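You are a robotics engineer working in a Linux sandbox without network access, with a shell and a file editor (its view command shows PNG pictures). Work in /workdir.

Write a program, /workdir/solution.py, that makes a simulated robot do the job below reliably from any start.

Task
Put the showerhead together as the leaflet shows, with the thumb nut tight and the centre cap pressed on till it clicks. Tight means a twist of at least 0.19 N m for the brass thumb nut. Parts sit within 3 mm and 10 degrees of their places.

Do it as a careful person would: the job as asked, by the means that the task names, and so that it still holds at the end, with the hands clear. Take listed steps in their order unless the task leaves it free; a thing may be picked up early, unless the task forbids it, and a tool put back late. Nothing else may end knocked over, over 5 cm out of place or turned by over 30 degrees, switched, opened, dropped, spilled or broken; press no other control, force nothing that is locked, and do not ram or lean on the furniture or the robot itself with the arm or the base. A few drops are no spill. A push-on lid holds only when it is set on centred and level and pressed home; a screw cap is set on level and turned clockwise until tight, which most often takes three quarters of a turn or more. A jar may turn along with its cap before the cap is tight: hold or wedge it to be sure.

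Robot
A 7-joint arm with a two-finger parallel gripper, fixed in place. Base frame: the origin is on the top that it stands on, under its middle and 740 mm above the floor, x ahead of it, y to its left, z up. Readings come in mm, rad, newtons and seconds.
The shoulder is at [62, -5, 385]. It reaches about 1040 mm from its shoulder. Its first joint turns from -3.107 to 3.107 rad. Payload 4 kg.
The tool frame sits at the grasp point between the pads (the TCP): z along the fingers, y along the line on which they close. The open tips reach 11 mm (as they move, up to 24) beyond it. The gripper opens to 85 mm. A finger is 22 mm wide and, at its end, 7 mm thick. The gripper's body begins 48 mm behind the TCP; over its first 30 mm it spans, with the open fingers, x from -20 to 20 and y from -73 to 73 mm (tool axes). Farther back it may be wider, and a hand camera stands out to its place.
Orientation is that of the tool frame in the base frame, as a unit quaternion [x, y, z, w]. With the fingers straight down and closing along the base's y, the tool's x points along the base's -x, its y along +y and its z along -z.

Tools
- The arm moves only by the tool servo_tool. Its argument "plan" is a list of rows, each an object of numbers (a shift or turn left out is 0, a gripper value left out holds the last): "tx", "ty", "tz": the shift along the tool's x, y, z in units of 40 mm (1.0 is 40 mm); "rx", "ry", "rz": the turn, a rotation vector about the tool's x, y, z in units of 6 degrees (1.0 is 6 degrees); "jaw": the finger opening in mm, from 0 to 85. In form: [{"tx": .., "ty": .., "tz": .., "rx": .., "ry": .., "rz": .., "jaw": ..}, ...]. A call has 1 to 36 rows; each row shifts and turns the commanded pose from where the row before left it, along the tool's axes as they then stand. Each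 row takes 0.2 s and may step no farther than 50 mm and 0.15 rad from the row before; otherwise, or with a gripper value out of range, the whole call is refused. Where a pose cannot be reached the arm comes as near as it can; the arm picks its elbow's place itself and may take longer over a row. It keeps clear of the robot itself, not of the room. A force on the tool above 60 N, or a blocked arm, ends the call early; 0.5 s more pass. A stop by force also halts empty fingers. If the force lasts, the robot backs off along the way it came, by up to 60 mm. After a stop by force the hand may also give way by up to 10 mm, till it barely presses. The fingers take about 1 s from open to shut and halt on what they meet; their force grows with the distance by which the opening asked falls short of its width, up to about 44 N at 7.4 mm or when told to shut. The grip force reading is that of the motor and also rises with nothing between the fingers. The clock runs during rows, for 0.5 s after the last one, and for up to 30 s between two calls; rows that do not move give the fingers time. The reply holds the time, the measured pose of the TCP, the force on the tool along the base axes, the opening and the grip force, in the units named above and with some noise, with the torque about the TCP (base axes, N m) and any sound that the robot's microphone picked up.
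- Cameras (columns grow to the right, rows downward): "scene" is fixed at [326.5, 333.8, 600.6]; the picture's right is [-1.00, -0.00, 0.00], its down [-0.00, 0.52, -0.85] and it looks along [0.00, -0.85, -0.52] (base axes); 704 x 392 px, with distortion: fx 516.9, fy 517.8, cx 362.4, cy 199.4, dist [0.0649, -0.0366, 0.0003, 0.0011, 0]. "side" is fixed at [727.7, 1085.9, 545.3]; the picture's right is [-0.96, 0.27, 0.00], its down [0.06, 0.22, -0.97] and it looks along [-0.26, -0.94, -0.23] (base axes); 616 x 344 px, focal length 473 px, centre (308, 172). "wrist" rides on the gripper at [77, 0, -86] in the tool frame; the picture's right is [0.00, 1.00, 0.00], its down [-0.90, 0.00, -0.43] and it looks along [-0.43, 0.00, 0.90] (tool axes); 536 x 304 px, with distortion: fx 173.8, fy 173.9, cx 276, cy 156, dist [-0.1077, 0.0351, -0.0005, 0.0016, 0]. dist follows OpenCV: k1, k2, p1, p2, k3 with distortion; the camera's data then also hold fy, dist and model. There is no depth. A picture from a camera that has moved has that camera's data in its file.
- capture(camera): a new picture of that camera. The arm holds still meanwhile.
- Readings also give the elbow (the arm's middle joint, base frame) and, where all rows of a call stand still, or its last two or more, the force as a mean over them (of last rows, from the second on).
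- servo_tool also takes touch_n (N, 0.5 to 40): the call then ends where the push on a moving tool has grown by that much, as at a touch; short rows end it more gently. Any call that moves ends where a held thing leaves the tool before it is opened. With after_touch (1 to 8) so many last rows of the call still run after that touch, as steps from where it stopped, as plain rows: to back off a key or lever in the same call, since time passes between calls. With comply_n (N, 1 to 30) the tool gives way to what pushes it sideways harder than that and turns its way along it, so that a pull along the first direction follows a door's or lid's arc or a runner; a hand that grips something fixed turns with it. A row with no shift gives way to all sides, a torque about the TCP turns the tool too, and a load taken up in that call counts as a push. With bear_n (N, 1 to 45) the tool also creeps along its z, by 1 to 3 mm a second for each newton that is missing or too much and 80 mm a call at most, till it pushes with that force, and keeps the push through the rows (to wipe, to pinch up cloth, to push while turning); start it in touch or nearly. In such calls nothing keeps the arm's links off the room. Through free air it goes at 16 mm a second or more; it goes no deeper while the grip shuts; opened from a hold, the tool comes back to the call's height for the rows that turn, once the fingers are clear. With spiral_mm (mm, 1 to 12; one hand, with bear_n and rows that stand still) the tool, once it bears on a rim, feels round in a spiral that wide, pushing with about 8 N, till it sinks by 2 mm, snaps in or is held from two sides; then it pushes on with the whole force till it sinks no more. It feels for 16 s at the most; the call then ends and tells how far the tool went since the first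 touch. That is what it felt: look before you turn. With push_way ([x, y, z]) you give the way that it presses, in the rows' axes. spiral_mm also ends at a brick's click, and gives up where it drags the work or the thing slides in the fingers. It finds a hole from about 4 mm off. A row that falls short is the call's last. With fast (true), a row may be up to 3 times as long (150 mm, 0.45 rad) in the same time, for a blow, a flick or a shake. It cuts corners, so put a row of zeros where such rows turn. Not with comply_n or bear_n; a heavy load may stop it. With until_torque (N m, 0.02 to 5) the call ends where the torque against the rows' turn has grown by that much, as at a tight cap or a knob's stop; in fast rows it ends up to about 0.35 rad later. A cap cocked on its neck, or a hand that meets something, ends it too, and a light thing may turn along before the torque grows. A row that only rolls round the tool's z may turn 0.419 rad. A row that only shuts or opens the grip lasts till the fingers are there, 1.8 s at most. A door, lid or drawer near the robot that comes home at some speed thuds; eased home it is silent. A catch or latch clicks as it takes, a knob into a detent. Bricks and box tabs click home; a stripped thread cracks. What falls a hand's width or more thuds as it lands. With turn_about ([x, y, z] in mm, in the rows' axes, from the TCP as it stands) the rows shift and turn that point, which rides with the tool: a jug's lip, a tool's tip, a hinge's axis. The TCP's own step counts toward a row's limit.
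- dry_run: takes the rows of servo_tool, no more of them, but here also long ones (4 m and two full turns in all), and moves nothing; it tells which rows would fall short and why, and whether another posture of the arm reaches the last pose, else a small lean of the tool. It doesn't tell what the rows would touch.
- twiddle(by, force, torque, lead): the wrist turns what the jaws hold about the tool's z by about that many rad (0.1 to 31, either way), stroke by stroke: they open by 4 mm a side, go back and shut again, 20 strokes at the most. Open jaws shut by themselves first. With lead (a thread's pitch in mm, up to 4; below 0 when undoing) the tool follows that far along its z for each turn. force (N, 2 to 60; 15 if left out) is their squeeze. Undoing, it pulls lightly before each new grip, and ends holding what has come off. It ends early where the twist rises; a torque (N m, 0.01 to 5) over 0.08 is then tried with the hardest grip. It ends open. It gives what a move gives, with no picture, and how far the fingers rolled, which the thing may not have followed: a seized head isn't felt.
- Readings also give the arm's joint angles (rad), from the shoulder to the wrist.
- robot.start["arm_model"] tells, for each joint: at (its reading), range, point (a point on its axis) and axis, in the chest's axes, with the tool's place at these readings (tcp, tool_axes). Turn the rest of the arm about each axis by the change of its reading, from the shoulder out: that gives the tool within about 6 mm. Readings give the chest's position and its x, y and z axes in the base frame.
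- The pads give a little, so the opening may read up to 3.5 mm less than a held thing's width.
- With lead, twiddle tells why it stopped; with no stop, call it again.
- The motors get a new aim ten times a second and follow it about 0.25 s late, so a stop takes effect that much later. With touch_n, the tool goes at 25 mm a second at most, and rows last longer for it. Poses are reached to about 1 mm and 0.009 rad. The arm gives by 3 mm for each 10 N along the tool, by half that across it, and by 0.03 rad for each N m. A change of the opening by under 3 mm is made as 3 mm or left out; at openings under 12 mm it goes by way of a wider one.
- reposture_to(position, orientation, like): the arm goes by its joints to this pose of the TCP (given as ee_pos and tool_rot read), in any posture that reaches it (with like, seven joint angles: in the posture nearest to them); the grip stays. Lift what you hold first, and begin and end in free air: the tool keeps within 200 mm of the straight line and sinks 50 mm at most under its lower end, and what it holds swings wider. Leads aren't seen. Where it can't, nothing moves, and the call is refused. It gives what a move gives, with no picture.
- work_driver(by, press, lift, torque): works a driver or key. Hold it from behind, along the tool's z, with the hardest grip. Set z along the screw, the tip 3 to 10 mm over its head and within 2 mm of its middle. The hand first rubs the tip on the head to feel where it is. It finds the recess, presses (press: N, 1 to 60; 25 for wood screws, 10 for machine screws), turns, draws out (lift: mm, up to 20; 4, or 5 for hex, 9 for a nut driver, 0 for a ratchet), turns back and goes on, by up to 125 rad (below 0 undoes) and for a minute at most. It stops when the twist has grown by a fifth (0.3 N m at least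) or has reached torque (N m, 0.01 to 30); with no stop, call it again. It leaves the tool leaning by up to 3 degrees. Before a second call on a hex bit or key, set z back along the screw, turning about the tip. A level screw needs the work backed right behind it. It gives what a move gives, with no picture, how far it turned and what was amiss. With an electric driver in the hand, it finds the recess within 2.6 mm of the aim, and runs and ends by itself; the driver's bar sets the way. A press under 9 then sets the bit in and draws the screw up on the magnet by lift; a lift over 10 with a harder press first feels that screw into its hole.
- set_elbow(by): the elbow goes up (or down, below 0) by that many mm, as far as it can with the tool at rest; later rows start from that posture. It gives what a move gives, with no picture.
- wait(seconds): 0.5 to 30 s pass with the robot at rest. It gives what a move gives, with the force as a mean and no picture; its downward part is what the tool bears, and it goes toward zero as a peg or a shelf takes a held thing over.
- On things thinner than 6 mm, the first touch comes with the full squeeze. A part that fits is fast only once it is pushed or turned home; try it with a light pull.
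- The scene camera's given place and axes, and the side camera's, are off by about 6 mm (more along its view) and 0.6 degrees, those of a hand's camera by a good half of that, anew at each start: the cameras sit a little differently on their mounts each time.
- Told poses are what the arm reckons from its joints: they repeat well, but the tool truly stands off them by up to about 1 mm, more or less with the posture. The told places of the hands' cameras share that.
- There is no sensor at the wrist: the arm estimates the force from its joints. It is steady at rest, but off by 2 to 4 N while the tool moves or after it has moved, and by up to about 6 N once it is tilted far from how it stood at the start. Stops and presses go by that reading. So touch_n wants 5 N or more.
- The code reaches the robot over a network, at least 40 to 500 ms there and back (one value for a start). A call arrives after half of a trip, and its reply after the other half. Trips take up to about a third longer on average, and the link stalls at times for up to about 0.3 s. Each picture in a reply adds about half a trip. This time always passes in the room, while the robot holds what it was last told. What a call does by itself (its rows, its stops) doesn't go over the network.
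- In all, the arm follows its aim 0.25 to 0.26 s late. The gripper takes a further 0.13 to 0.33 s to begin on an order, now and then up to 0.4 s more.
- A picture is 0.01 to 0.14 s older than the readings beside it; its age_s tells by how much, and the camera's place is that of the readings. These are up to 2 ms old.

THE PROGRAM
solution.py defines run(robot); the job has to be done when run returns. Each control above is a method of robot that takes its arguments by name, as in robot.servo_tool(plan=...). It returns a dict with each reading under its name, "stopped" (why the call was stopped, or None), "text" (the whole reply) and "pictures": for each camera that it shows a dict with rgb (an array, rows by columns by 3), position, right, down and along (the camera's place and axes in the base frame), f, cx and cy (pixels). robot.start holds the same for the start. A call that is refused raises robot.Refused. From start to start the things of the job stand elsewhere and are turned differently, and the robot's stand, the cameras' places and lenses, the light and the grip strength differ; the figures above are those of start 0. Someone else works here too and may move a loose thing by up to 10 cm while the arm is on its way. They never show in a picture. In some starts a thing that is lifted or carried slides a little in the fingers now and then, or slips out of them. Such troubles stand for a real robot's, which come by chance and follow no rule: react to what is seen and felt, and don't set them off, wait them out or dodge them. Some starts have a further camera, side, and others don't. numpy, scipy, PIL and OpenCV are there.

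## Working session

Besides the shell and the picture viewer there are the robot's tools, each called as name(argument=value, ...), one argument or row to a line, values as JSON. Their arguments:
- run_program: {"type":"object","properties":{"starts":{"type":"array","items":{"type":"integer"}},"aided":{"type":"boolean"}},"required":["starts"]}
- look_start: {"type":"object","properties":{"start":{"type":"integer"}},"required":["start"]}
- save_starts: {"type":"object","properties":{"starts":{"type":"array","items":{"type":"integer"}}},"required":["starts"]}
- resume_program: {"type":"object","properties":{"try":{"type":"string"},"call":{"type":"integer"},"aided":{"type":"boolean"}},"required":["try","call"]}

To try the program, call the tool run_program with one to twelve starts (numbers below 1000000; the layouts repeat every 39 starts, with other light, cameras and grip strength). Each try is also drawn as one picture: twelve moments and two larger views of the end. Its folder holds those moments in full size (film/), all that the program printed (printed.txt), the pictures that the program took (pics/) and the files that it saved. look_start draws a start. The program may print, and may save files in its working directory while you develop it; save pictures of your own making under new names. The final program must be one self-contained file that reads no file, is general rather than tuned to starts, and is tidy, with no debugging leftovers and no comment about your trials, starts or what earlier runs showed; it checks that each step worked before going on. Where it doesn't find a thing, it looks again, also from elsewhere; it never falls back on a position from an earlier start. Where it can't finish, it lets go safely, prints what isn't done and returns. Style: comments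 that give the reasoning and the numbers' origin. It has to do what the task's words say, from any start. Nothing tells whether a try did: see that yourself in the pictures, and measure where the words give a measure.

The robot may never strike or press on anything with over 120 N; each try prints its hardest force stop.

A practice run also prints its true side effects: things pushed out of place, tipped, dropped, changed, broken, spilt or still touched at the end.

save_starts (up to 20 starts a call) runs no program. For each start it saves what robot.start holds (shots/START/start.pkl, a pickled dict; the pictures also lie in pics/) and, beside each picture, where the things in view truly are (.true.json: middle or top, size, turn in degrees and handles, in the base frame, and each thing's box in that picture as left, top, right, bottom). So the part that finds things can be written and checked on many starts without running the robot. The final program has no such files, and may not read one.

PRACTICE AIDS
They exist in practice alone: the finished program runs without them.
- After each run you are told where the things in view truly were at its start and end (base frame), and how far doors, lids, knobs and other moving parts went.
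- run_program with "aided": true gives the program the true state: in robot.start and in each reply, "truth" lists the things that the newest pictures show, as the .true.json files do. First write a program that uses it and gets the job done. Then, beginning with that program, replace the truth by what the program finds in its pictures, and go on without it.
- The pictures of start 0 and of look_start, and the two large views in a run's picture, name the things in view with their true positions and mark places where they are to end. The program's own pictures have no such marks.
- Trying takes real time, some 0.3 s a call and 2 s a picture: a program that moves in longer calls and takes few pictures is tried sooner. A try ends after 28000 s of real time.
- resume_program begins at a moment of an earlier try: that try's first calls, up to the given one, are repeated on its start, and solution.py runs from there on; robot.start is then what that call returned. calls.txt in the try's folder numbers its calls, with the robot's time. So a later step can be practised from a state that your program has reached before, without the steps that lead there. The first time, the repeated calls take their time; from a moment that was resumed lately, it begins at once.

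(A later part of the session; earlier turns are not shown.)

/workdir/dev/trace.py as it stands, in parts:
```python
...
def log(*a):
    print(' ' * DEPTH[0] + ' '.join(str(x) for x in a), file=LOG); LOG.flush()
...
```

```bash
cd /workdir; cat > dev/e.sh <<'EOF'
# usage: e.sh run from-pattern nlines width: events only
sed -n "/$2/,\$p" /workdir/runs/$1/log.txt | grep -v "< spot\|placing_yaw\|put_down \$\|> release\|> lower\|> bring\|fit_part\|close_in\|> newcomer\|quarter\|> locate\|> feel_top" | grep -v "servo[0-9]* .* e[0-9]*   *\$" | sed -E "s/ +/ /g; s/\[ /[/g; s/F \[[^]]*\] Tz [-0-9.]* //; s/ J3 .* e[0-9]+//; s/; the commanded pose now lies[^]]*//; s/\{'touch_n': ([0-9]*).0\}/T\1/; s/stopped in row/row/" | head -${3:-60} | cut -c1-${4:-150}
EOF
sh dev/e.sh 033_start21 "> fit flow" 90
```

```text
> fit flow limiter 
 #17 shot7 wrist truth [553. 26. 0.] yaw 73.0 tilt 0
 > fetch flow limiter 
 #19 shot8 wrist truth [553. 26. 0.] yaw 73.0 tilt 0
 #21 shot9 wrist truth [553. 26. 0.] yaw 73.0 tilt 0
 < locate [[552.37 26.47 9.5 ],[0. 0. 1.],[view,view]]
 < choose_grip P([555.85 26.78 31.39],5,0)
 #24 shot10 wrist truth [553. 26. 0.] yaw 73.0 tilt 0
 > grip flow limiter [552.37 26.47 -0. ] P([555.85 26.78 31.39],5,0) 0.00 
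 #26 t40 servo6 [556.31 26.72 31.22] w 25.2 g 0.0 T8 
 #28 t43 servo3 [555.51 26.52 46.42] w 12.9 g 41.0 T25 foot 15.2
 DROP flow limiter [3.95 9.04 0. ]
 #34 t56 servo17 [436.71 -116.88 63.72] w 0.0 g 30.3 T10 
 < feel_top -10.42
 > clear_body flow limiter view 
 #39 shot11 wrist truth [566. -190. -2.] yaw -20.0 tilt 90
 > fetch flow limiter 
 #41 shot12 wrist truth [566. -190. -2.] yaw -20.0 tilt 90
 #43 shot13 wrist truth [566. -190. -2.] yaw -20.0 tilt 90
 < locate [[565.57 -189.48 6.3 ],[0.37 0.93 0. ],[view,view]]
 > set_right flow limiter [565.57 -189.48 6.3 ] [0.37 0.93 0. ] [view,view] 
 < choose_grip P([565.57 -189.48 25.39],68,0)
 > grip flow limiter [565.57 -189.48 0. ] P([565.57 -189.48 25.39],68,0) {'clear': 60.0}
 #47 t74 servo12 [565.4 -189.77 24.91] w 25.5 g 0.2 T8 
 #49 t77 servo3 [565.3 -189.97 40.21] w 12.3 g 41.0 T25 foot 15.2
 ! fetch Miss('the flow limiter had fallen over')
 > set_down [500. 50. 0.] 0.11 140.00 
 #52 t88 servo35 [500.1 50.43 25.01] w 12.3 g 40.7 T6 ["row 31: touch] foot -0.0
 > clear_body flow limiter view 
 #59 shot14 wrist truth [500. 50. -2.] yaw -84.0 tilt 90
 > fetch flow limiter 
 #61 shot15 wrist truth [500. 50. -2.] yaw -84.0 tilt 90
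 #63 shot16 wrist truth [500. 50. -2.] yaw -84.0 tilt 90
 < locate [[499.87 50.52 6.3 ],[0.98 0.18 0. ],[view,view]]
 > set_right flow limiter [499.87 50.52 6.3 ] [0.98 0.18 0. ] [view,view] 
 < choose_grip P([499.87 50.52 25.39],11,0)
 > grip flow limiter [499.87 50.52 0. ] P([499.87 50.52 25.39],11,0) {'clear': 60.0}
 #67 t108 servo13 [500.82 50.64 25.75] w 26.0 g 0.2 T8 
 #69 t112 servo4 [499.72 51.14 40.95] w 12.3 g 40.5 T25 foot 15.3
 ! fetch Miss('the flow limiter had fallen over')
 > set_down [440. 140. 0.] 0.35 140.00 
 #72 t121 servo35 [440.82 140.94 25.65] w 12.3 g 41.1 T6 ["row 30: touch] foot 0.0
 > clear_body flow limiter view 
 #79 shot17 wrist truth [440. 140. -2.] yaw -70.0 tilt 90
 > fetch flow limiter 
 #81 shot18 wrist truth [440. 140. -2.] yaw -70.0 tilt 90
 #83 shot19 wrist truth [440. 140. -2.] yaw -70.0 tilt 90
 < locate [[439.8 140.56 6.3 ],[0.92 0.4 0. ],[view,view]]
 > set_right flow limiter [439.8 140.56 6.3 ] [0.92 0.4 0. ] [view,view] 
 < choose_grip P([439.8 140.56 25.39],24,0)
 > grip flow limiter [439.8 140.56 0. ] P([439.8 140.56 25.39],24,0) {'clear': 60.0}
 #87 t142 servo13 [439.84 140.43 25.37] w 25.2 g 0.1 T8 
 #89 t145 servo3 [439.64 140.03 40.47] w 12.3 g 40.8 T25 foot 15.1
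 ! fetch Miss('the flow limiter had fallen over')
 > set_down [500. 50. 0.] 0.11 140.00 
 #92 t155 servo35 [500.44 49.83 25.37] w 12.3 g 40.5 T6 ["row 31: touch] foot 0.0
 > clear_body flow limiter view 
 #99 shot20 wrist truth [500. 48. -2.] yaw -83.0 tilt 90
 > fetch flow limiter 
 #101 shot21 wrist truth [500. 48. -2.] yaw -83.0 tilt 90
 #103 shot22 wrist truth [500. 48. -2.] yaw -83.0 tilt 90
 < locate [[499.5 49.42 6.3 ],[0.99 0.12 0. ],[view,view]]
 > set_right flow limiter [499.5 49.42 6.3 ] [0.99 0.12 0. ] [view,view] 
 < choose_grip P([499.5 49.42 25.39],7,0)
 > grip flow limiter [499.5 49.42 0. ] P([499.5 49.42 25.39],7,0) {'clear': 60.0}
 #107 t173 servo12 [500.14 49.44 25.19] w 25.5 g 0.1 T8 
 #109 t176 servo3 [499.54 49.74 40.49] w 12.3 g 41.0 T25 foot 15.4
 ! fetch Miss('the flow limiter had fallen over')
 > set_down [440. 140. 0.] 0.35 140.00 
 #112 t186 servo35 [441.44 140.34 24.99] w 12.3 g 41.0 T6 ["row 31: touch] foot -0.1
 > clear_body flow limiter view 
 #119 shot23 wrist truth [441. 139. -2.] yaw -70.0 tilt 90
 > fetch flow limiter 
 #121 shot24 wrist truth [441. 139. -2.] yaw -70.0 tilt 90
 #123 shot25 wrist truth [441. 139. -2.] yaw -70.0 tilt 90
 < locate [[440.49 139.88 6.3 ],[0.91 0.42 0. ],[view,view]]
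 > set_right flow limiter [440.49 139.88 6.3 ] [0.91 0.42 0. ] [view,view] 
 < choose_grip P([440.49 139.88 25.39],25,0)
 > grip flow limiter [440.49 139.88 0. ] P([440.49 139.88 25.39],25,0) {'clear': 60.0}
 #127 t206 servo13 [440.54 140.63 25.89] w 25.5 g 0.2 T8 
 #129 t210 servo3 [440.04 139.73 40.79] w 12.3 g 41.0 T25 foot 15.0
 ! fetch Miss('the flow limiter had fallen over')
 > set_down [500. 50. 0.] 0.11 140.00 
 #132 t220 servo35 [501.44 50.03 25.79] w 12.3 g 40.4 T6 ["row 31: touch] foot -0.0
 > clear_body flow limiter view 
 #139 shot26 wrist truth [501. 49. -2.] yaw -84.0 tilt 90
 > fetch flow limiter 
 #141 shot27 wrist truth [501. 49. -2.] yaw -84.0 tilt 90
 #143 shot28 wrist truth [501. 49. -2.] yaw -84.0 tilt 90
 < locate [[500.51 49.46 6.3 ],[1. 0.1 0. ],[view,view]]
```

```bash
cd /workdir; ls; wc -l src/*.py dev/*.py; cat dev/b.sh; cat dev/x_drop.py
```

```text
dev
pics
runs
shots
solution.py
src
src_c4
start0
   103 src/p1_view.py
   160 src/p2_find.py
   105 src/p3_fit.py
   179 src/p3b_models.py
   201 src/p4_arm.py
   176 src/p5_plan.py
   463 src/p6_job.py
    72 dev/ba.py
    50 dev/base.py
    29 dev/col.py
     9 dev/dbg.py
    27 dev/e1.py
    37 dev/e2.py
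    21 dev/e3.py
    27 dev/e4.py
    15 dev/e5.py
    14 dev/e6.py
    16 dev/e7.py
    27 dev/lay.py
    16 dev/lib.py
    14 dev/m.py
    28 dev/s.py
    24 dev/sh.py
    16 dev/t1.py
    23 dev/t10.py
    11 dev/t11.py
    17 dev/t12.py
    12 dev/t13.py
    12 dev/t14.py
    12 dev/t15.py
    29 dev/t2.py
    31 dev/t20.py
    13 dev/t21.py
     7 dev/t22.py
     8 dev/t23.py
    26 dev/t24.py
    15 dev/t25.py
    11 dev/t26.py
     8 dev/t27.py
    14 dev/t3.py
    13 dev/t30.py
     4 dev/t31.py
     9 dev/t32.py
    18 dev/t33.py
    16 dev/t34.py
     8 dev/t35.py
    12 dev/t36.py
    19 dev/t4.py
    12 dev/t5.py
    12 dev/t6.py
     7 dev/t7.py
    14 dev/t8.py
    11 dev/t9.py
    75 dev/trace.py
    37 dev/vis.py
    54 dev/x.py
    20 dev/x_drop.py
    23 dev/x_tip.py
  2442 total
cd /workdir; cat src/p*.py dev/trace.py "$@" > solution.py; python3 -c "import ast;ast.parse(open('solution.py').read())"; python3 -m pyflakes solution.py 2>/dev/null


# ---------------- practice: let parts fall on purpose near the head
import random
_bring = Job.bring
DROPS = {}
def bring(self):
    part = self.hold.part
    rng = random.Random(hash((round(self.origin[0]), PARTS.index(part), DROPS.get(part, 0), SEED)))
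    if DROPS.get(part, 0) >= NDROP or part not in WHICH: return _bring(self)
    DROPS[part] = DROPS.get(part, 0) + 1
    pose = carrying(self.hold, at_height(self.seat_of(part), POST_TOP + 10), self.placing_yaw())
    off = rng.uniform(*RANGE) * heading(rng.uniform(0, 6.28))
    self.travel(pose._replace(point=pose.point + off), pose.point[2], step=30)
    self.arm.set_jaw(SEAL_FREE if part is SEAL else 2 * part.radius + 6)
    log('DROP', part.name, self.on_body(self.origin + off))
    self.arm.reports += 'left the tool'
    raise Miss('dropped on purpose')
Job.bring = bring
SEED, NDROP, WHICH, RANGE = 1, 1, PARTS, (3, 50)
```

```bash
cd /workdir; cat src/p1_view.py src/p2_find.py
```

```text
import math
from collections import defaultdict, namedtuple
from contextlib import suppress

import cv2
import numpy as np
from scipy.optimize import least_squares
from scipy.spatial.transform import Rotation

UP = np.array([0.0, 0.0, 1.0])
rad = math.radians


class Trouble(Exception):
    """A step that cannot be done."""


class Miss(Trouble):
    """An attempt that failed and may be made again."""


def heading(angle):
    return np.array([math.cos(angle), math.sin(angle), 0.0])


def turn(vector):
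    return Rotation.from_rotvec(vector).as_matrix()


def wrap(angle, period=2 * math.pi):
    return (angle + period / 2) % period - period / 2


def at_height(point, z):
    return np.array([point[0], point[1], z], float)


def tip_reach(opening):
    """How far the finger tips stand beyond the TCP: they swing on 57 mm links, 11 mm when open, 24 when shut."""
    return math.sqrt(57.1 ** 2 - (opening / 2 - 5.4) ** 2) - 32.7


def box_corners(xs, ys, zs):
    return np.array([[x, y, z] for x in xs for y in ys for z in zs], float)


class View:
    """A picture with its camera; for the wrist camera also the tool's pose and the pixels that the hand hides."""

    def __init__(self, picture):
        self.rgb = np.asarray(picture["rgb"], np.float32)
        self.focal = np.array([picture["f"], picture.get("fy", picture["f"])], float)
        self.centre = np.array([picture["cx"], picture["cy"]], float)
        self.dist = np.array(picture.get("dist", np.zeros(5)), float)
        self.told_position = np.array(picture["position"], float)
        u, _, vt = np.linalg.svd(np.array([picture["right"], picture["down"], picture["along"]], float).T)
        self.told_axes = u @ vt
        self.remount(np.zeros(6))
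        self.free = np.ones(self.rgb.shape[:2], np.float32)
        self.tool, self.pose, self.tint, self.classes = None, None, None, None

    def remount(self, mount):
        """Correct the told camera by a shift (mm) and a turn (rad), both in the camera's own axes."""
        self.position = self.told_position + self.told_axes @ mount[:3]
        self.axes = self.told_axes @ turn(mount[3:])

    def project(self, points):
        c = (np.asarray(points, float) - self.position) @ self.axes
        depth = np.maximum(c[..., 2], 1e-3)
        x, y = c[..., 0] / depth, c[..., 1] / depth
        k1, k2, p1, p2, k3 = self.dist
        r2 = x * x + y * y
        # The lens polynomial folds back outside the picture, so it is frozen there.
        q = np.minimum(r2, 4.0 if self.tool else 1.0)
        gain = 1 + q * (k1 + q * (k2 + q * k3))
        x, y = np.clip(x, -5, 5), np.clip(y, -5, 5)
        xd = x * gain + 2 * p1 * x * y + p2 * (q + 2 * x * x)
        yd = y * gain + p1 * (q + 2 * y * y) + 2 * p2 * x * y
        return np.stack([xd, yd], -1) * self.focal + self.centre

    def mask_hand(self, opening):
        """Mark what pads, links and palm cover, from boxes a little larger than they are."""
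        origin, axes = self.tool
        half, tip = opening / 2, tip_reach(opening)
        boxes = [box_corners((-38, 38), (-42, 42), (-90, -62))]
        for side in (-1, 1):
            boxes.append(box_corners((-12, 12), (side * (half - 0.7), side * (half + 9)), (tip - 40, tip + 1)))
            boxes.append(box_corners((-15, 15), (side * (half + 5), side * (half + 18)), (tip - 40, tip - 18)))
            boxes.append(np.vstack([box_corners((-21, 21), (side * (half + 1), side * (half + 32)), (tip - 38,)),
                                    box_corners((-21, 21), (side * 4, side * 75), (-75,))]))
        for box in boxes:
            outline = cv2.convexHull(self.project(origin + box @ axes.T).astype(np.float32))
            cv2.fillConvexPoly(self.free, np.round(outline).astype(np.int32), 0.0)

    @staticmethod
    def sample(image, pixels):
        pixels = np.asarray(pixels, np.float32)
        grid = pixels.reshape(-1, 1, 2) if pixels.ndim == 2 else pixels
        values = cv2.remap(image, grid[..., 0], grid[..., 1], cv2.INTER_LINEAR, borderValue=0)
        return values.reshape(pixels.shape[:-1] + image.shape[2:])

    def shows(self, pixels):
        return self.sample(self.free, pixels) > 0.99


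# Sizes in mm, measured in close pictures and by touch.
#   rest: height of the part's foot where it is laid out;  depth: how far above that foot the finger tips end
#   seat: height of its foot in the finished showerhead;  feel: opening at which the tips come down on its top
#   near: so far above its seat it counts as down (the tips may land first);  slack: from so far it may be let go
Part = namedtuple("Part", "name colour radius height rest depth seat feel near slack")
LIMITER = Part("flow limiter", "green", 6.3, 19.0, 0.0, 7.0, 31.0, 0.0, 4.5, 5.5)
SEAL = Part("seal", "black", 29.0, 8.0, 16.0, 2.0, 35.0, 47.0, 4.5, 6.0)
ROTOR = Part("rotor", "orange", 21.3, 10.0, 0.0, 1.5, 50.3, 24.0, 1.8, 12.0)
CHAMBER = Part("spray chamber", "white", 28.8, 21.0, 0.0, 4.0, 43.0, 30.0, 1.8, 12.0)
MAT = Part("nozzle mat", "blue", 28.7, 4.0, 20.0, -1.5, 64.0, 18.0, 3.5, 12.0)
PLATE = Part("face plate", "chrome", 28.9, 4.0, 20.0, -1.0, 68.0, 18.0, 2.5, 12.0)
NUT = Part("thumb nut", "brass", 12.2, 10.0, 0.0, 1.5, 72.0, 13.0, 1.8, 6.0)
CAP = Part("centre cap", "white", 11.8, 13.0, 0.0, 1.5, 83.2, 0.0, 2.5, 2.5)
PARTS = (LIMITER, SEAL, ROTOR, CHAMBER, MAT, PLATE, NUT, CAP)
BRIGHT = (LIMITER, ROTOR, MAT)

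ARM_AXIS = np.array([60.0, 0.0, 0.0])


def log_colour(rgb):
    """Redness, blueness and lightness as logarithms: a colour cast or a dimmer lamp only adds a constant."""
    logs = np.log(rgb + 4)
    return np.stack([logs[..., 0] - logs[..., 1], logs[..., 2] - logs[..., 1], np.log(rgb.mean(-1) + 4)], -1)


def table_tint(view):
    """Redness and blueness of the table: the warmest of the colours that cover much of the picture."""
    colour = log_colour(cv2.blur(view.rgb, (5, 5)))[view.free > 0]
    colour = colour[colour[:, 2] > 3.8]
    counts, reds, blues = np.histogram2d(colour[:, 0], colour[:, 1], 60, [(-0.15, 0.45), (-0.65, -0.05)])
    counts = cv2.GaussianBlur(counts, (0, 0), 1.5)
    i, j = np.nonzero((counts == cv2.dilate(counts, np.ones((5, 5)))) & (counts > 0.12 * counts.max()))
    best = np.argmax(reds[i] - blues[j])
    return np.array([reds[i[best]], blues[j[best]]]) + 0.005


def ramp(value, low, high):
    return np.clip((value - low) / (high - low), 0, 1).astype(np.float32)


def colour_classes(view):
    """For each material, how much each pixel looks like it (0 to 1), judged against the table's colour."""
    colour = log_colour(cv2.GaussianBlur(view.rgb, (0, 0), 0.6))
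    red, blue = colour[..., 0] - view.tint[0], colour[..., 1] - view.tint[1]
    table = ramp(np.hypot(red, blue), 0.13, 0.07) * view.free
    # The table's own lightness nearby, so that shadows and dark corners of the lens drop out.
    weight = cv2.blur(table, (61, 61)) + 1e-3
    mean = (colour[..., 2] * table).sum() / max(table.sum(), 1.0)
    light = colour[..., 2] - (cv2.blur(colour[..., 2] * table, (61, 61)) + 1e-3 * mean) / weight
    groove = cv2.morphologyEx(colour[..., 2], cv2.MORPH_BLACKHAT, np.ones((15, 15)))
    neutral = ramp(blue - red, 0.12, 0.22) * ramp(blue - red, 0.7, 0.55)
    classes = {
        "table": table * ramp(light, -0.7, -0.45),
        "green": ramp(red, -0.25, -0.5) * ramp(blue, 0.15, 0.0),
        "orange": ramp(red, 0.14, 0.26),
        "brass": ramp(blue, -0.22, -0.36) * ramp(red, 0.38, 0.28) * ramp(red, -0.15, 0.0),
        "blue": ramp(blue - red, 0.5, 0.7) * ramp(light, -1.0, -0.7),
        "white": neutral * ramp(light, -0.1, 0.1),
        "chrome": ramp(blue - red, -0.4, 0.4) * ramp(blue - red, 0.75, 0.6),
        "dazzling": ramp(view.rgb[..., 0], 225, 245) * ramp(view.rgb[..., 1], 195, 210),
        "black": ramp(light, -0.4, -0.7) * ramp(groove, 0.15, 0.35),
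        "slate": ramp(blue - red, 0.1, 0.25) * ramp(light, -0.5, -0.8),
        "oak": ramp(red, 0.05, 0.11) * ramp(red, 0.38, 0.28) * ramp(blue, -0.4, -0.28) * ramp(light, -1.5, -1.2),
    }
    classes["ground"] = np.minimum(classes["table"] + classes["oak"], 1)
    return {name: image * view.free for name, image in classes.items()}


class Plan:
    """A picture laid out on a level plane, as a map with square cells."""

    def __init__(self, view, middle, half, z, cell):
        steps = np.arange(-half, half + 0.01, cell)
        x, y = np.meshgrid(middle[0] + steps, middle[1] + steps)
        self.points = np.stack([x, y, np.full_like(x, z)], -1)
        self.pixels = view.project(self.points)
        self.view, self.cell = view, cell
        self.seen = view.sample(view.free, self.pixels)

    def of(self, name):
        return self.view.sample(self.view.classes[name], self.pixels)

    def mean(self, image, kernel):
        """Mean over the seen cells under a kernel; it fades where under half of them are seen."""
        kernel = (kernel / kernel.sum()).astype(np.float32)
        total = cv2.filter2D(image, -1, kernel, borderType=cv2.BORDER_CONSTANT)
        return total / np.maximum(cv2.filter2D(self.seen, -1, kernel, borderType=cv2.BORDER_CONSTANT), 0.55)

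    def offsets(self, half):
        steps = np.arange(-int(half / self.cell) - 1, int(half / self.cell) + 2) * self.cell
        return np.meshgrid(steps, steps)

    def ring(self, image, inner, outer):
        distance = np.hypot(*self.offsets(outer))
        return self.mean(image, (distance >= inner) & (distance <= outer))

    def closed_ring(self, image, inner, outer):
        """The mean over a ring's weakest sixth."""
        x, y = self.offsets(outer)
        ring, sixth = (np.hypot(x, y) >= inner) & (np.hypot(x, y) <= outer), np.arctan2(y, x) // rad(60) % 6
        return np.min([self.mean(image, ring & (sixth == k)) for k in range(6)], axis=0)

    def peaks(self, score, least, apart, most=6):
        score, found = score.copy(), []
        while len(found) < most and score.max() >= least:
            index = np.unravel_index(np.argmax(score), score.shape)
            found.append((float(score[index]), self.points[index].copy(), index))
            score[np.linalg.norm(self.points - self.points[index], axis=-1) < apart] = 0
        return found


def spot_part(view, part, middle, half, dropped=False):
    """Places (score, point) that look like the part, best first: its colour inside, table or rack around it.

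    The surround is what tells a part from its picture on the leaflet, the nut from the post and the cap from the
    chamber. A dropped part may also lie on the cradle, and one of a bright colour anywhere."""
    plan = Plan(view, middle, half, (0.0 if dropped else part.rest) + 0.7 * part.height, 1.5 if half < 300 else 2.5)
    own, ground, r = plan.of(part.colour), plan.of("ground"), part.radius
    beside = plan.ring(own, r + 4, r + 10)
    if part is SEAL:
        inside = plan.closed_ring(own, r - 4, r) * ramp(plan.ring(own, 0, r - 10), 0.7, 0.4) * (1 - beside)
        inside *= 1.0 if dropped else ramp(plan.ring(ground, 0, r - 10), 0.3, 0.6)
    elif part is PLATE:
        # Chrome is dark or dazzling by turns, but its rim and hub are always greyer than the wood beside them.
        hub = plan.ring(own, 7, 14)
        inside = ramp(plan.closed_ring(own, r - 4, r) - beside, -0.12, 0.1) * ramp(hub - beside, 0.1, 0.3)
        inside *= ramp(hub - plan.ring(own, 17, 23), 0.0, 0.12) * ramp(hub, 0.5, 0.65)
    else:
        inside = plan.ring(own, 0.3 * r, 0.9 * r) * (1 - beside)
    if part is NUT:
        # Where it mirrors a lamp, the nut loses its colour. Its dark bore then tells it from the cap.
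        dazzle = plan.of("dazzling")
        lit = plan.ring(np.maximum(dazzle, own), 6, 10) * ramp(plan.ring(dazzle, 0, 2.5), 0.5, 0.2)
        inside = np.maximum(inside, lit * ramp(plan.ring(np.maximum(dazzle, own), r + 2, r + 8), 0.5, 0.2))
    around = ramp(plan.ring(np.minimum(ground + dropped * plan.of("slate"), 1), r + 5, r + 14), 0.25, 0.7)
    if dropped and part in BRIGHT:
        around = 0.5 + around / 2
    return [(score, point) for score, point, _ in plan.peaks(inside * around, 0.25, 2 * r)]


def spot_body(view, middle, half):
    """Places (score, head's axis, handle's heading) of the body: a slate cradle, a bright head, a brass post."""
    plan = Plan(view, middle, half, 12.0, 5.0)
    slate, table = plan.of("slate"), plan.of("table")
    x, y = plan.offsets(230)
    # Head and post are judged at their own heights, since a slanting view shifts them far from the cradle.
    disc, post = Plan(view, middle, half, 38.0, 5.0), Plan(view, middle, half, 60.0, 5.0)
    head = ramp(disc.ring(disc.of("slate") + disc.of("table"), 12, 30), 0.5, 0.15)
    head *= 0.4 + 0.6 * ramp(post.ring(post.of("brass"), 0, 25), 0.0, 0.04)
    best, best_yaw = np.zeros_like(slate), np.zeros_like(slate)
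    for yaw in np.radians(np.arange(0, 360, 5)):
        along, across = x * math.cos(yaw) + y * math.sin(yaw), np.abs(y * math.cos(yaw) - x * math.sin(yaw))
        flanks = (along > 45) & (along < 185) & (across > 12) & (across < 38)
        outside = np.maximum(np.abs(along - 73) - 117, across - 39)
        score = plan.mean(slate, flanks) * plan.mean(table, (outside > 8) & (outside < 30)) * head
        best_yaw[score > best] = yaw
        best = np.maximum(best, score)
    return [(score, point, float(best_yaw[index])) for score, point, index in plan.peaks(best, 0.15, 100)]
```

```bash
cd /workdir; cat src/p3_fit.py src/p3b_models.py
```

```text
# An outline in a thing's own frame: points, the way along it, the way out of the thing, and a mix of red, green and
# blue that is higher inside than outside (None: any change of colour will do).
Outline = namedtuple("Outline", "points along outward mix")
LIGHT = np.array([1.0, 1.0, 1.0]) / 3
YELLOW = np.array([0.5, 0.5, -1.0])


def circle(centre, radius, mix, count=48, hole=False):
    angles = (np.arange(count) + 0.5) * 2 * math.pi / count
    out = np.stack([np.cos(angles), np.sin(angles), np.zeros(count)], -1)
    return Outline(np.asarray(centre, float) + radius * out, np.cross(UP, out), -out if hole else out, mix)


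def line(start, end, outward, mix, count):
    start, end = np.asarray(start, float), np.asarray(end, float)
    along = (end - start) / np.linalg.norm(end - start)
    return Outline(np.linspace(start, end, count), np.tile(along, (count, 1)), np.tile(outward, (count, 1)), mix)


def only(outline, keep):
    return Outline(outline.points[keep], outline.along[keep], outline.outward[keep], outline.mix)


def flanks(radius, low, high, eye, mix, count):
    """The two lines at which an upright cylinder on the axis is seen edge-on."""
    distance = math.hypot(eye[0], eye[1])
    if distance < 3 * radius:
        return []
    ways = [heading(math.atan2(eye[1], eye[0]) + side * math.acos(radius / distance)) for side in (-1, 1)]
    return [line(radius * way + low * UP, radius * way + high * UP, way, mix, count) for way in ways]


def find_edges(view, outline, origin, axes, reach):
    """Search across the outline, up to reach pixels each way, for the steepest drop of its colour mix.

    Returns which points have one, the pixel found and the direction across the outline."""
    points = origin + outline.points @ axes.T
    pixels = view.project(points)
    along = view.project(points + 0.2 * outline.along @ axes.T) - pixels
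    across = along[:, ::-1] * [1, -1] / (np.linalg.norm(along, axis=1, keepdims=True) + 1e-9)
    out = view.project(points + 0.2 * outline.outward @ axes.T) - pixels
    across *= np.where((across * out).sum(1, keepdims=True) < 0, -1, 1)
    steps = np.arange(-reach - 2, reach + 2.01, 0.25)
    grid = pixels[:, None] + steps[None, :, None] * across[:, None]
    taps = np.arange(-8, 9) * 0.25
    slope = -taps * np.exp(-taps ** 2 / (2 * 0.7 ** 2))
    drop = cv2.filter2D(view.sample(view.rgb, grid), -1, (slope / slope[:8].sum())[None])[:, 8:-8]
    drop = np.sqrt((drop ** 2).mean(-1)) if outline.mix is None else drop @ outline.mix
    peak = np.argmax(drop * (1 - 0.4 * (steps[8:-8] / reach) ** 2), axis=1)
    rows = np.arange(len(peak))
    # Climb from the weighted peak to the plain one, so that the weighting does not hold the outline back.
    for _ in range(3):
        near = np.clip(peak[:, None] + [-1, 0, 1], 0, drop.shape[1] - 1)
        peak = near[rows, np.argmax(drop[rows[:, None], near], axis=1)]
    inner = np.clip(peak, 1, drop.shape[1] - 2)
    before, top, after = (drop[rows, inner + k] for k in (-1, 0, 1))
    offset = steps[8 + inner] + 0.125 * (before - after) / np.minimum(before - 2 * top + after, -1e-6)
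    found = pixels + offset[:, None] * across
    # 3 grey levels is above the grain of the cameras.
    good = (peak == inner) & (top > 3) & (top > 0.25 * np.percentile(top, 75))
    visible = view.shows(pixels - 2 * across) & view.shows(pixels + 2 * across)
    return visible, visible & good & view.shows(found), found, across


Fit = namedtuple("Fit", "values share error")


def fit_outlines(views, outlines_for, place, start, spread, reaches):
    """Move a model until its outlines lie on the edges in the views.

    place(values) gives the model's origin and axes; outlines_for(eye) gives its outlines as seen from there.
    spread says how far each value may stray from its start. Returns the values, the share of the outlines' visible
    points that lie within 0.7 pixels of an edge, and their typical miss in pixels."""
    start, spread = np.array(start, float), np.array(spread, float)
    values, share, error = start.copy(), 0.0, 9.0
    for reach in reaches:
        origin, axes = place(values)
        matches, visible_count = [], 0
        for view in views:
            parts = []
            for outline in outlines_for((view.position - origin) @ axes):
                if len(outline.points):
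                    visible, good, found, across = find_edges(view, outline, origin, axes, reach)
                    visible_count += visible.sum()
                    parts.append((outline.points[good], found[good], across[good]))
            if parts:
                matches.append((view, *map(np.vstack, zip(*parts))))
        count = sum(len(match[1]) for match in matches)
        if count < 8:
            return Fit(values, 0.0, 9.0)

        def misses(scaled):
            origin, axes = place(start + scaled * spread)
            return np.concatenate([((view.project(origin + points @ axes.T) - found) * across).sum(1)
                                   for view, points, found, across in matches] + [0.3 * scaled])

        solution = least_squares(misses, (values - start) / spread, loss="cauchy", f_scale=max(0.3, reach / 5),
                                 max_nfev=25)
        values = start + solution.x * spread
        place(values)
        miss = np.abs(solution.fun[:count])
        share, error = float((miss < 0.7).sum() / visible_count), float(np.median(miss))
    return Fit(values, share, error)


# The body in its own frame (origin on the table under the post, x along the handle), from a fit to many pictures.
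SOCKET = np.array([15.7, 0.0, 39.0])
POST_TOP = 88.0


def in_body(points, stack=42.0):
    """Which points lie in head, post, handle or clamp, or in the parts stacked on the head up to that height."""
    x, y, z = points[..., 0], np.abs(points[..., 1]), points[..., 2]
    r = np.hypot(x, y)
    return (((r < 37) & (z < 38)) | ((r < 28) & (z < stack)) | ((r < 8.2) & (z < 54)) | ((r < 7) & (z < 74))
            | ((r < 4.5) & (z < 90)) | ((x > 20) & (x < 235) & (y < 15) & (z < 38))
            | ((x > 125) & (x < 165) & (y < 23) & (z < 42)))


def behind_body(points, eye):
    rays = points[:, None] + np.linspace(0.02, 0.7, 70)[None, :, None] * (eye - points[:, None])
    return in_body(rays).any(1)


def off_body(points):
    """How far points are, seen from above, from the cradle and from the handle's end that juts out beyond it."""
    x, y = points[..., 0], np.abs(points[..., 1])
    return np.minimum(np.maximum(np.abs(x - 73) - 117.5, y - 39.7), np.maximum(np.abs(x - 200) - 45, y - 15))


def cradle_outlines(eye):
    """The cradle's plate, 235 x 79.4 x 6 mm. Where the eye sees a side of it, the outline is that side's foot."""
    outlines = []
    for start, end, out, count in (((-42, 39.7), (187, 39.7), (0, 1), 50), ((-42, -39.7), (187, -39.7), (0, -1), 50),
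                                   ((-44.7, -37), (-44.7, 37), (-1, 0), 20), ((190.4, -37), (190.4, 37), (1, 0), 14)):
        z = 0.0 if (eye[:2] - start) @ out > 0 else 6.1
        outlines.append(line((*start, z), (*end, z), (*out, 0), -LIGHT, count))
    return [only(outline, ~behind_body(outline.points, eye)) for outline in outlines]


def body_outlines(eye):
    """The cradle, its four screws, the limiter's socket and the post."""
    rounds = [circle((x, y, 9.6), 3.9, LIGHT, 12) for x in (-36, 180) for y in (-30.9, 30.9)]
    rounds.append(circle(SOCKET, 6.6, -LIGHT, 32))
    outlines = [only(outline, ~behind_body(outline.points, eye)) for outline in rounds]
    tip, distance = circle((0, 0, POST_TOP), 3.0, YELLOW, 24), math.hypot(eye[0], eye[1])
    outlines.append(only(tip, (tip.outward[:, :2] @ eye[:2] < -0.3 * distance) & (distance > 30)))
    return outlines + flanks(7.8, 42, 50, eye, YELLOW, 8) + cradle_outlines(eye)


def upright(values):
    return np.array([values[0], values[1], 0.0]), turn(UP * values[2])


# For each colour, the mix that sets it off best from table, rack and cradle.
MIXES = {"green": np.array([-1.0, 1.0, 0.0]), "orange": np.array([1.0, -1.0, 0.0]), "brass": YELLOW,
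         "blue": np.array([-1.0, 0.0, 1.0]), "white": np.array([-0.4, 0.0, 1.0]), "black": -LIGHT,
         "chrome": np.array([-0.5, 0.0, 1.0])}
BORES = {LIMITER: 1.75, CHAMBER: 6.4, NUT: 4.0}
HOLLOWS = {CHAMBER: (22.5, 27.2), CAP: (2.0, 8.5)}


def wall(radius, height, eye, mix, hole=False):
    """Where a round wall ends in the picture: at its top rim where the wall is hidden, else at its foot."""
    top, foot = (circle((0, 0, z), radius, mix, int(24 + 2 * radius), hole) for z in (height, 0))
    faces_eye = ((eye - top.points) * top.outward).sum(1) > 0
    return [only(top, ~faces_eye), only(foot, faces_eye)]


def silhouette(part, eye):
    mix = MIXES[part.colour]
    outlines = wall(part.radius, part.height, eye, mix)
    if part.height > 6:
        outlines += flanks(part.radius, 2, part.height - 2, eye, mix, int(part.height / 3))
    return outlines + (wall(25.0, part.height, eye, mix, hole=True) if part is SEAL else [])


def sharp_outlines(part, eye):
    """The edges that shadows and reflections shift least. The plate mirrors light and dark things alike, and the sides
    of the dull-coloured parts fade into their own shadows, so that only their top rims and bores can be trusted."""
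    if part in (SEAL, ROTOR, MAT):
        return silhouette(part, eye)
    if part is PLATE:
        return wall(part.radius, part.height, eye, None)
    outlines = [circle((0, 0, part.height), part.radius, None, int(24 + 2 * part.radius))]
    return outlines + ([circle((0, 0, part.height), BORES[part], LIGHT, 24, hole=True)] if part in BORES else [])


def fit_part(view, part, foot, spread=(5, 5, 0.01)):
    """The middle of a level part's foot: roughly by its colour, unless glare spoils that, then by its sharp edges."""
    def place(values):
        return values, np.eye(3)

    rough = fit_outlines([view], lambda eye: silhouette(part, eye), place, foot, spread, (5, 3)).values
    return max((fit_outlines([view], lambda eye: sharp_outlines(part, eye), place, start, spread, (2.5, 1.5))
                for start in (rough, foot)), key=lambda fit: fit.share - fit.error)


def lying_outlines(part, eye):
    """A part on its side, seen from above: its flanks, and the upper arcs of its two ends."""
    mix, outlines = MIXES[part.colour], []
    for z, way in ((0.0, -UP), (part.height, UP)):
        end = circle((0, 0, z), part.radius, mix)
        upper = end.outward[:, :2] @ eye[:2] > 0.6 * np.linalg.norm(eye[:2])
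        outlines.append(only(end._replace(outward=np.tile(way, (len(upper), 1))), upper))
    return outlines + flanks(part.radius, 1.5, part.height - 1.5, eye, mix, int(part.height / 2))


def fit_lying(view, part, point):
    """Middle (x, y) and heading of the axis of a part on its side; the moments of its colour give the first guess."""
    def place(values):
        axes = turn(UP * values[2]) @ turn([0.0, math.pi / 2, 0.0])
        return at_height(values, part.radius) - part.height / 2 * axes[:, 2], axes

    plan = Plan(view, point, part.radius + 12, part.radius, 1.0)
    middle, way, _ = blob_of(plan, plan.of(part.colour))
    start = [*middle[:2], way if part is LIMITER else way + math.pi / 2]
    return fit_outlines([view], lambda eye: lying_outlines(part, eye), place, start, [5, 5, 0.3], (4, 3, 2))


def quarter_heading(view, part, foot):
    """Heading (mod 90 degrees) of the mat's four nozzle groups or the plate's four windows, and how clear it is.

    They face the flats of the square hole. Their heading is the phase of the fourth harmonic on a ring."""
    angles = np.radians(np.arange(0, 360, 2.0))
    ways = np.stack([np.cos(angles), np.sin(angles), 0 * angles], -1)
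    radii, z = (np.arange(17.0, 25.1), 7.0) if part is MAT else (np.arange(18.0, 23.1), 3.0)
    pixels = view.project(foot + radii[:, None, None] * ways + z * UP)
    values = view.sample(view.rgb, pixels) @ (-LIGHT if part is MAT else -MIXES["chrome"])
    seen = view.shows(pixels).all(0)
    if seen.sum() < 60:
        return 0.0, 0.0
    waves = [f(k * angles[seen]) for k in (4, 1) for f in (np.cos, np.sin)] + [np.ones(seen.sum())]
    profile = values.mean(0)[seen]
    weights = np.linalg.lstsq(np.array(waves).T, profile, rcond=None)[0]
    rest = profile - np.array(waves[2:]).T @ weights[2:]
    return math.atan2(weights[1], weights[0]) / 4, math.hypot(*weights[:2]) / (math.sqrt(2) * rest.std() + 1e-6)


def upside_down(view, part, foot):
    """Chamber and cap are cups: with the open side up, they are darker inside than on the rim. The other parts look
    the same both ways."""
    if part not in HOLLOWS:
        return False
    inside, rim = (view.sample(view.rgb, view.project(circle(foot + part.height * UP, radius, LIGHT).points)).mean()
                   for radius in HOLLOWS[part])
    return inside < 0.8 * rim


def lie_of(view, part, point):
    """The middle of a part seen from straight above, and the way that its top points: None if it lies askew, and
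    either way along its axis if it lies on its side."""
    plan = Plan(view, point, part.radius + 12, 0.0, 1.5)
    on_rack = plan.of("oak").mean() - 0.15
    fit = max((fit_part(view, part, at_height(point, z), (10, 10, 0.01)) for z in {0.0, part.rest}),
              key=lambda fit: fit.share - fit.error + on_rack * (fit.values[2] > 5))
    # Much of the plate's rim may mirror the wood around it.
    if fit.share > (0.45 if part is PLATE else 0.6):
        return fit.values + part.height / 2 * UP, -UP if upside_down(view, part, fit.values) else UP
    fit = fit_lying(view, part, point)
    if fit.share > 0.7:
        return at_height(fit.values, part.radius), heading(fit.values[2])
    return at_height(point, part.height / 2), None


def novelty(before, after, middle):
    """A map, and on it how surely something has appeared between two pictures from the same pose. The rise of 15 grey
    levels keeps the grain of dark places down; shadows and shifts by a pixel stay under the threshold."""
    plans = [Plan(view, middle, 290, 25.0, 1.5) for view in (before, after)]
    old, new = (np.log(View.sample(cv2.GaussianBlur(plan.view.rgb, (0, 0), 0.7), plan.pixels) + 15) for plan in plans)
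    seen = plans[0].seen * plans[1].seen > 0.99
    new -= np.median((new - old)[seen], axis=0)
    change = np.maximum(new - cv2.dilate(old, np.ones((3, 3))), cv2.erode(old, np.ones((3, 3))) - new).max(-1)
    return plans[1], ramp(change, 0.12, 0.24) * seen * (1 - plans[1].of("table"))


def blob_of(plan, image):
    """Middle of a blob on a map, heading of its long axis, and how much longer than wide it is (0 to 1)."""
    blob = cv2.moments(np.float32(image) + 1e-9)
    middle = plan.points[0, 0] + plan.cell * np.array([blob["m10"], blob["m01"], 0.0]) / blob["m00"]
    stretch = complex(blob["mu20"] - blob["mu02"], 2 * blob["mu11"]) / (blob["mu20"] + blob["mu02"])
    return middle, math.atan2(stretch.imag, stretch.real) / 2, abs(stretch)
```

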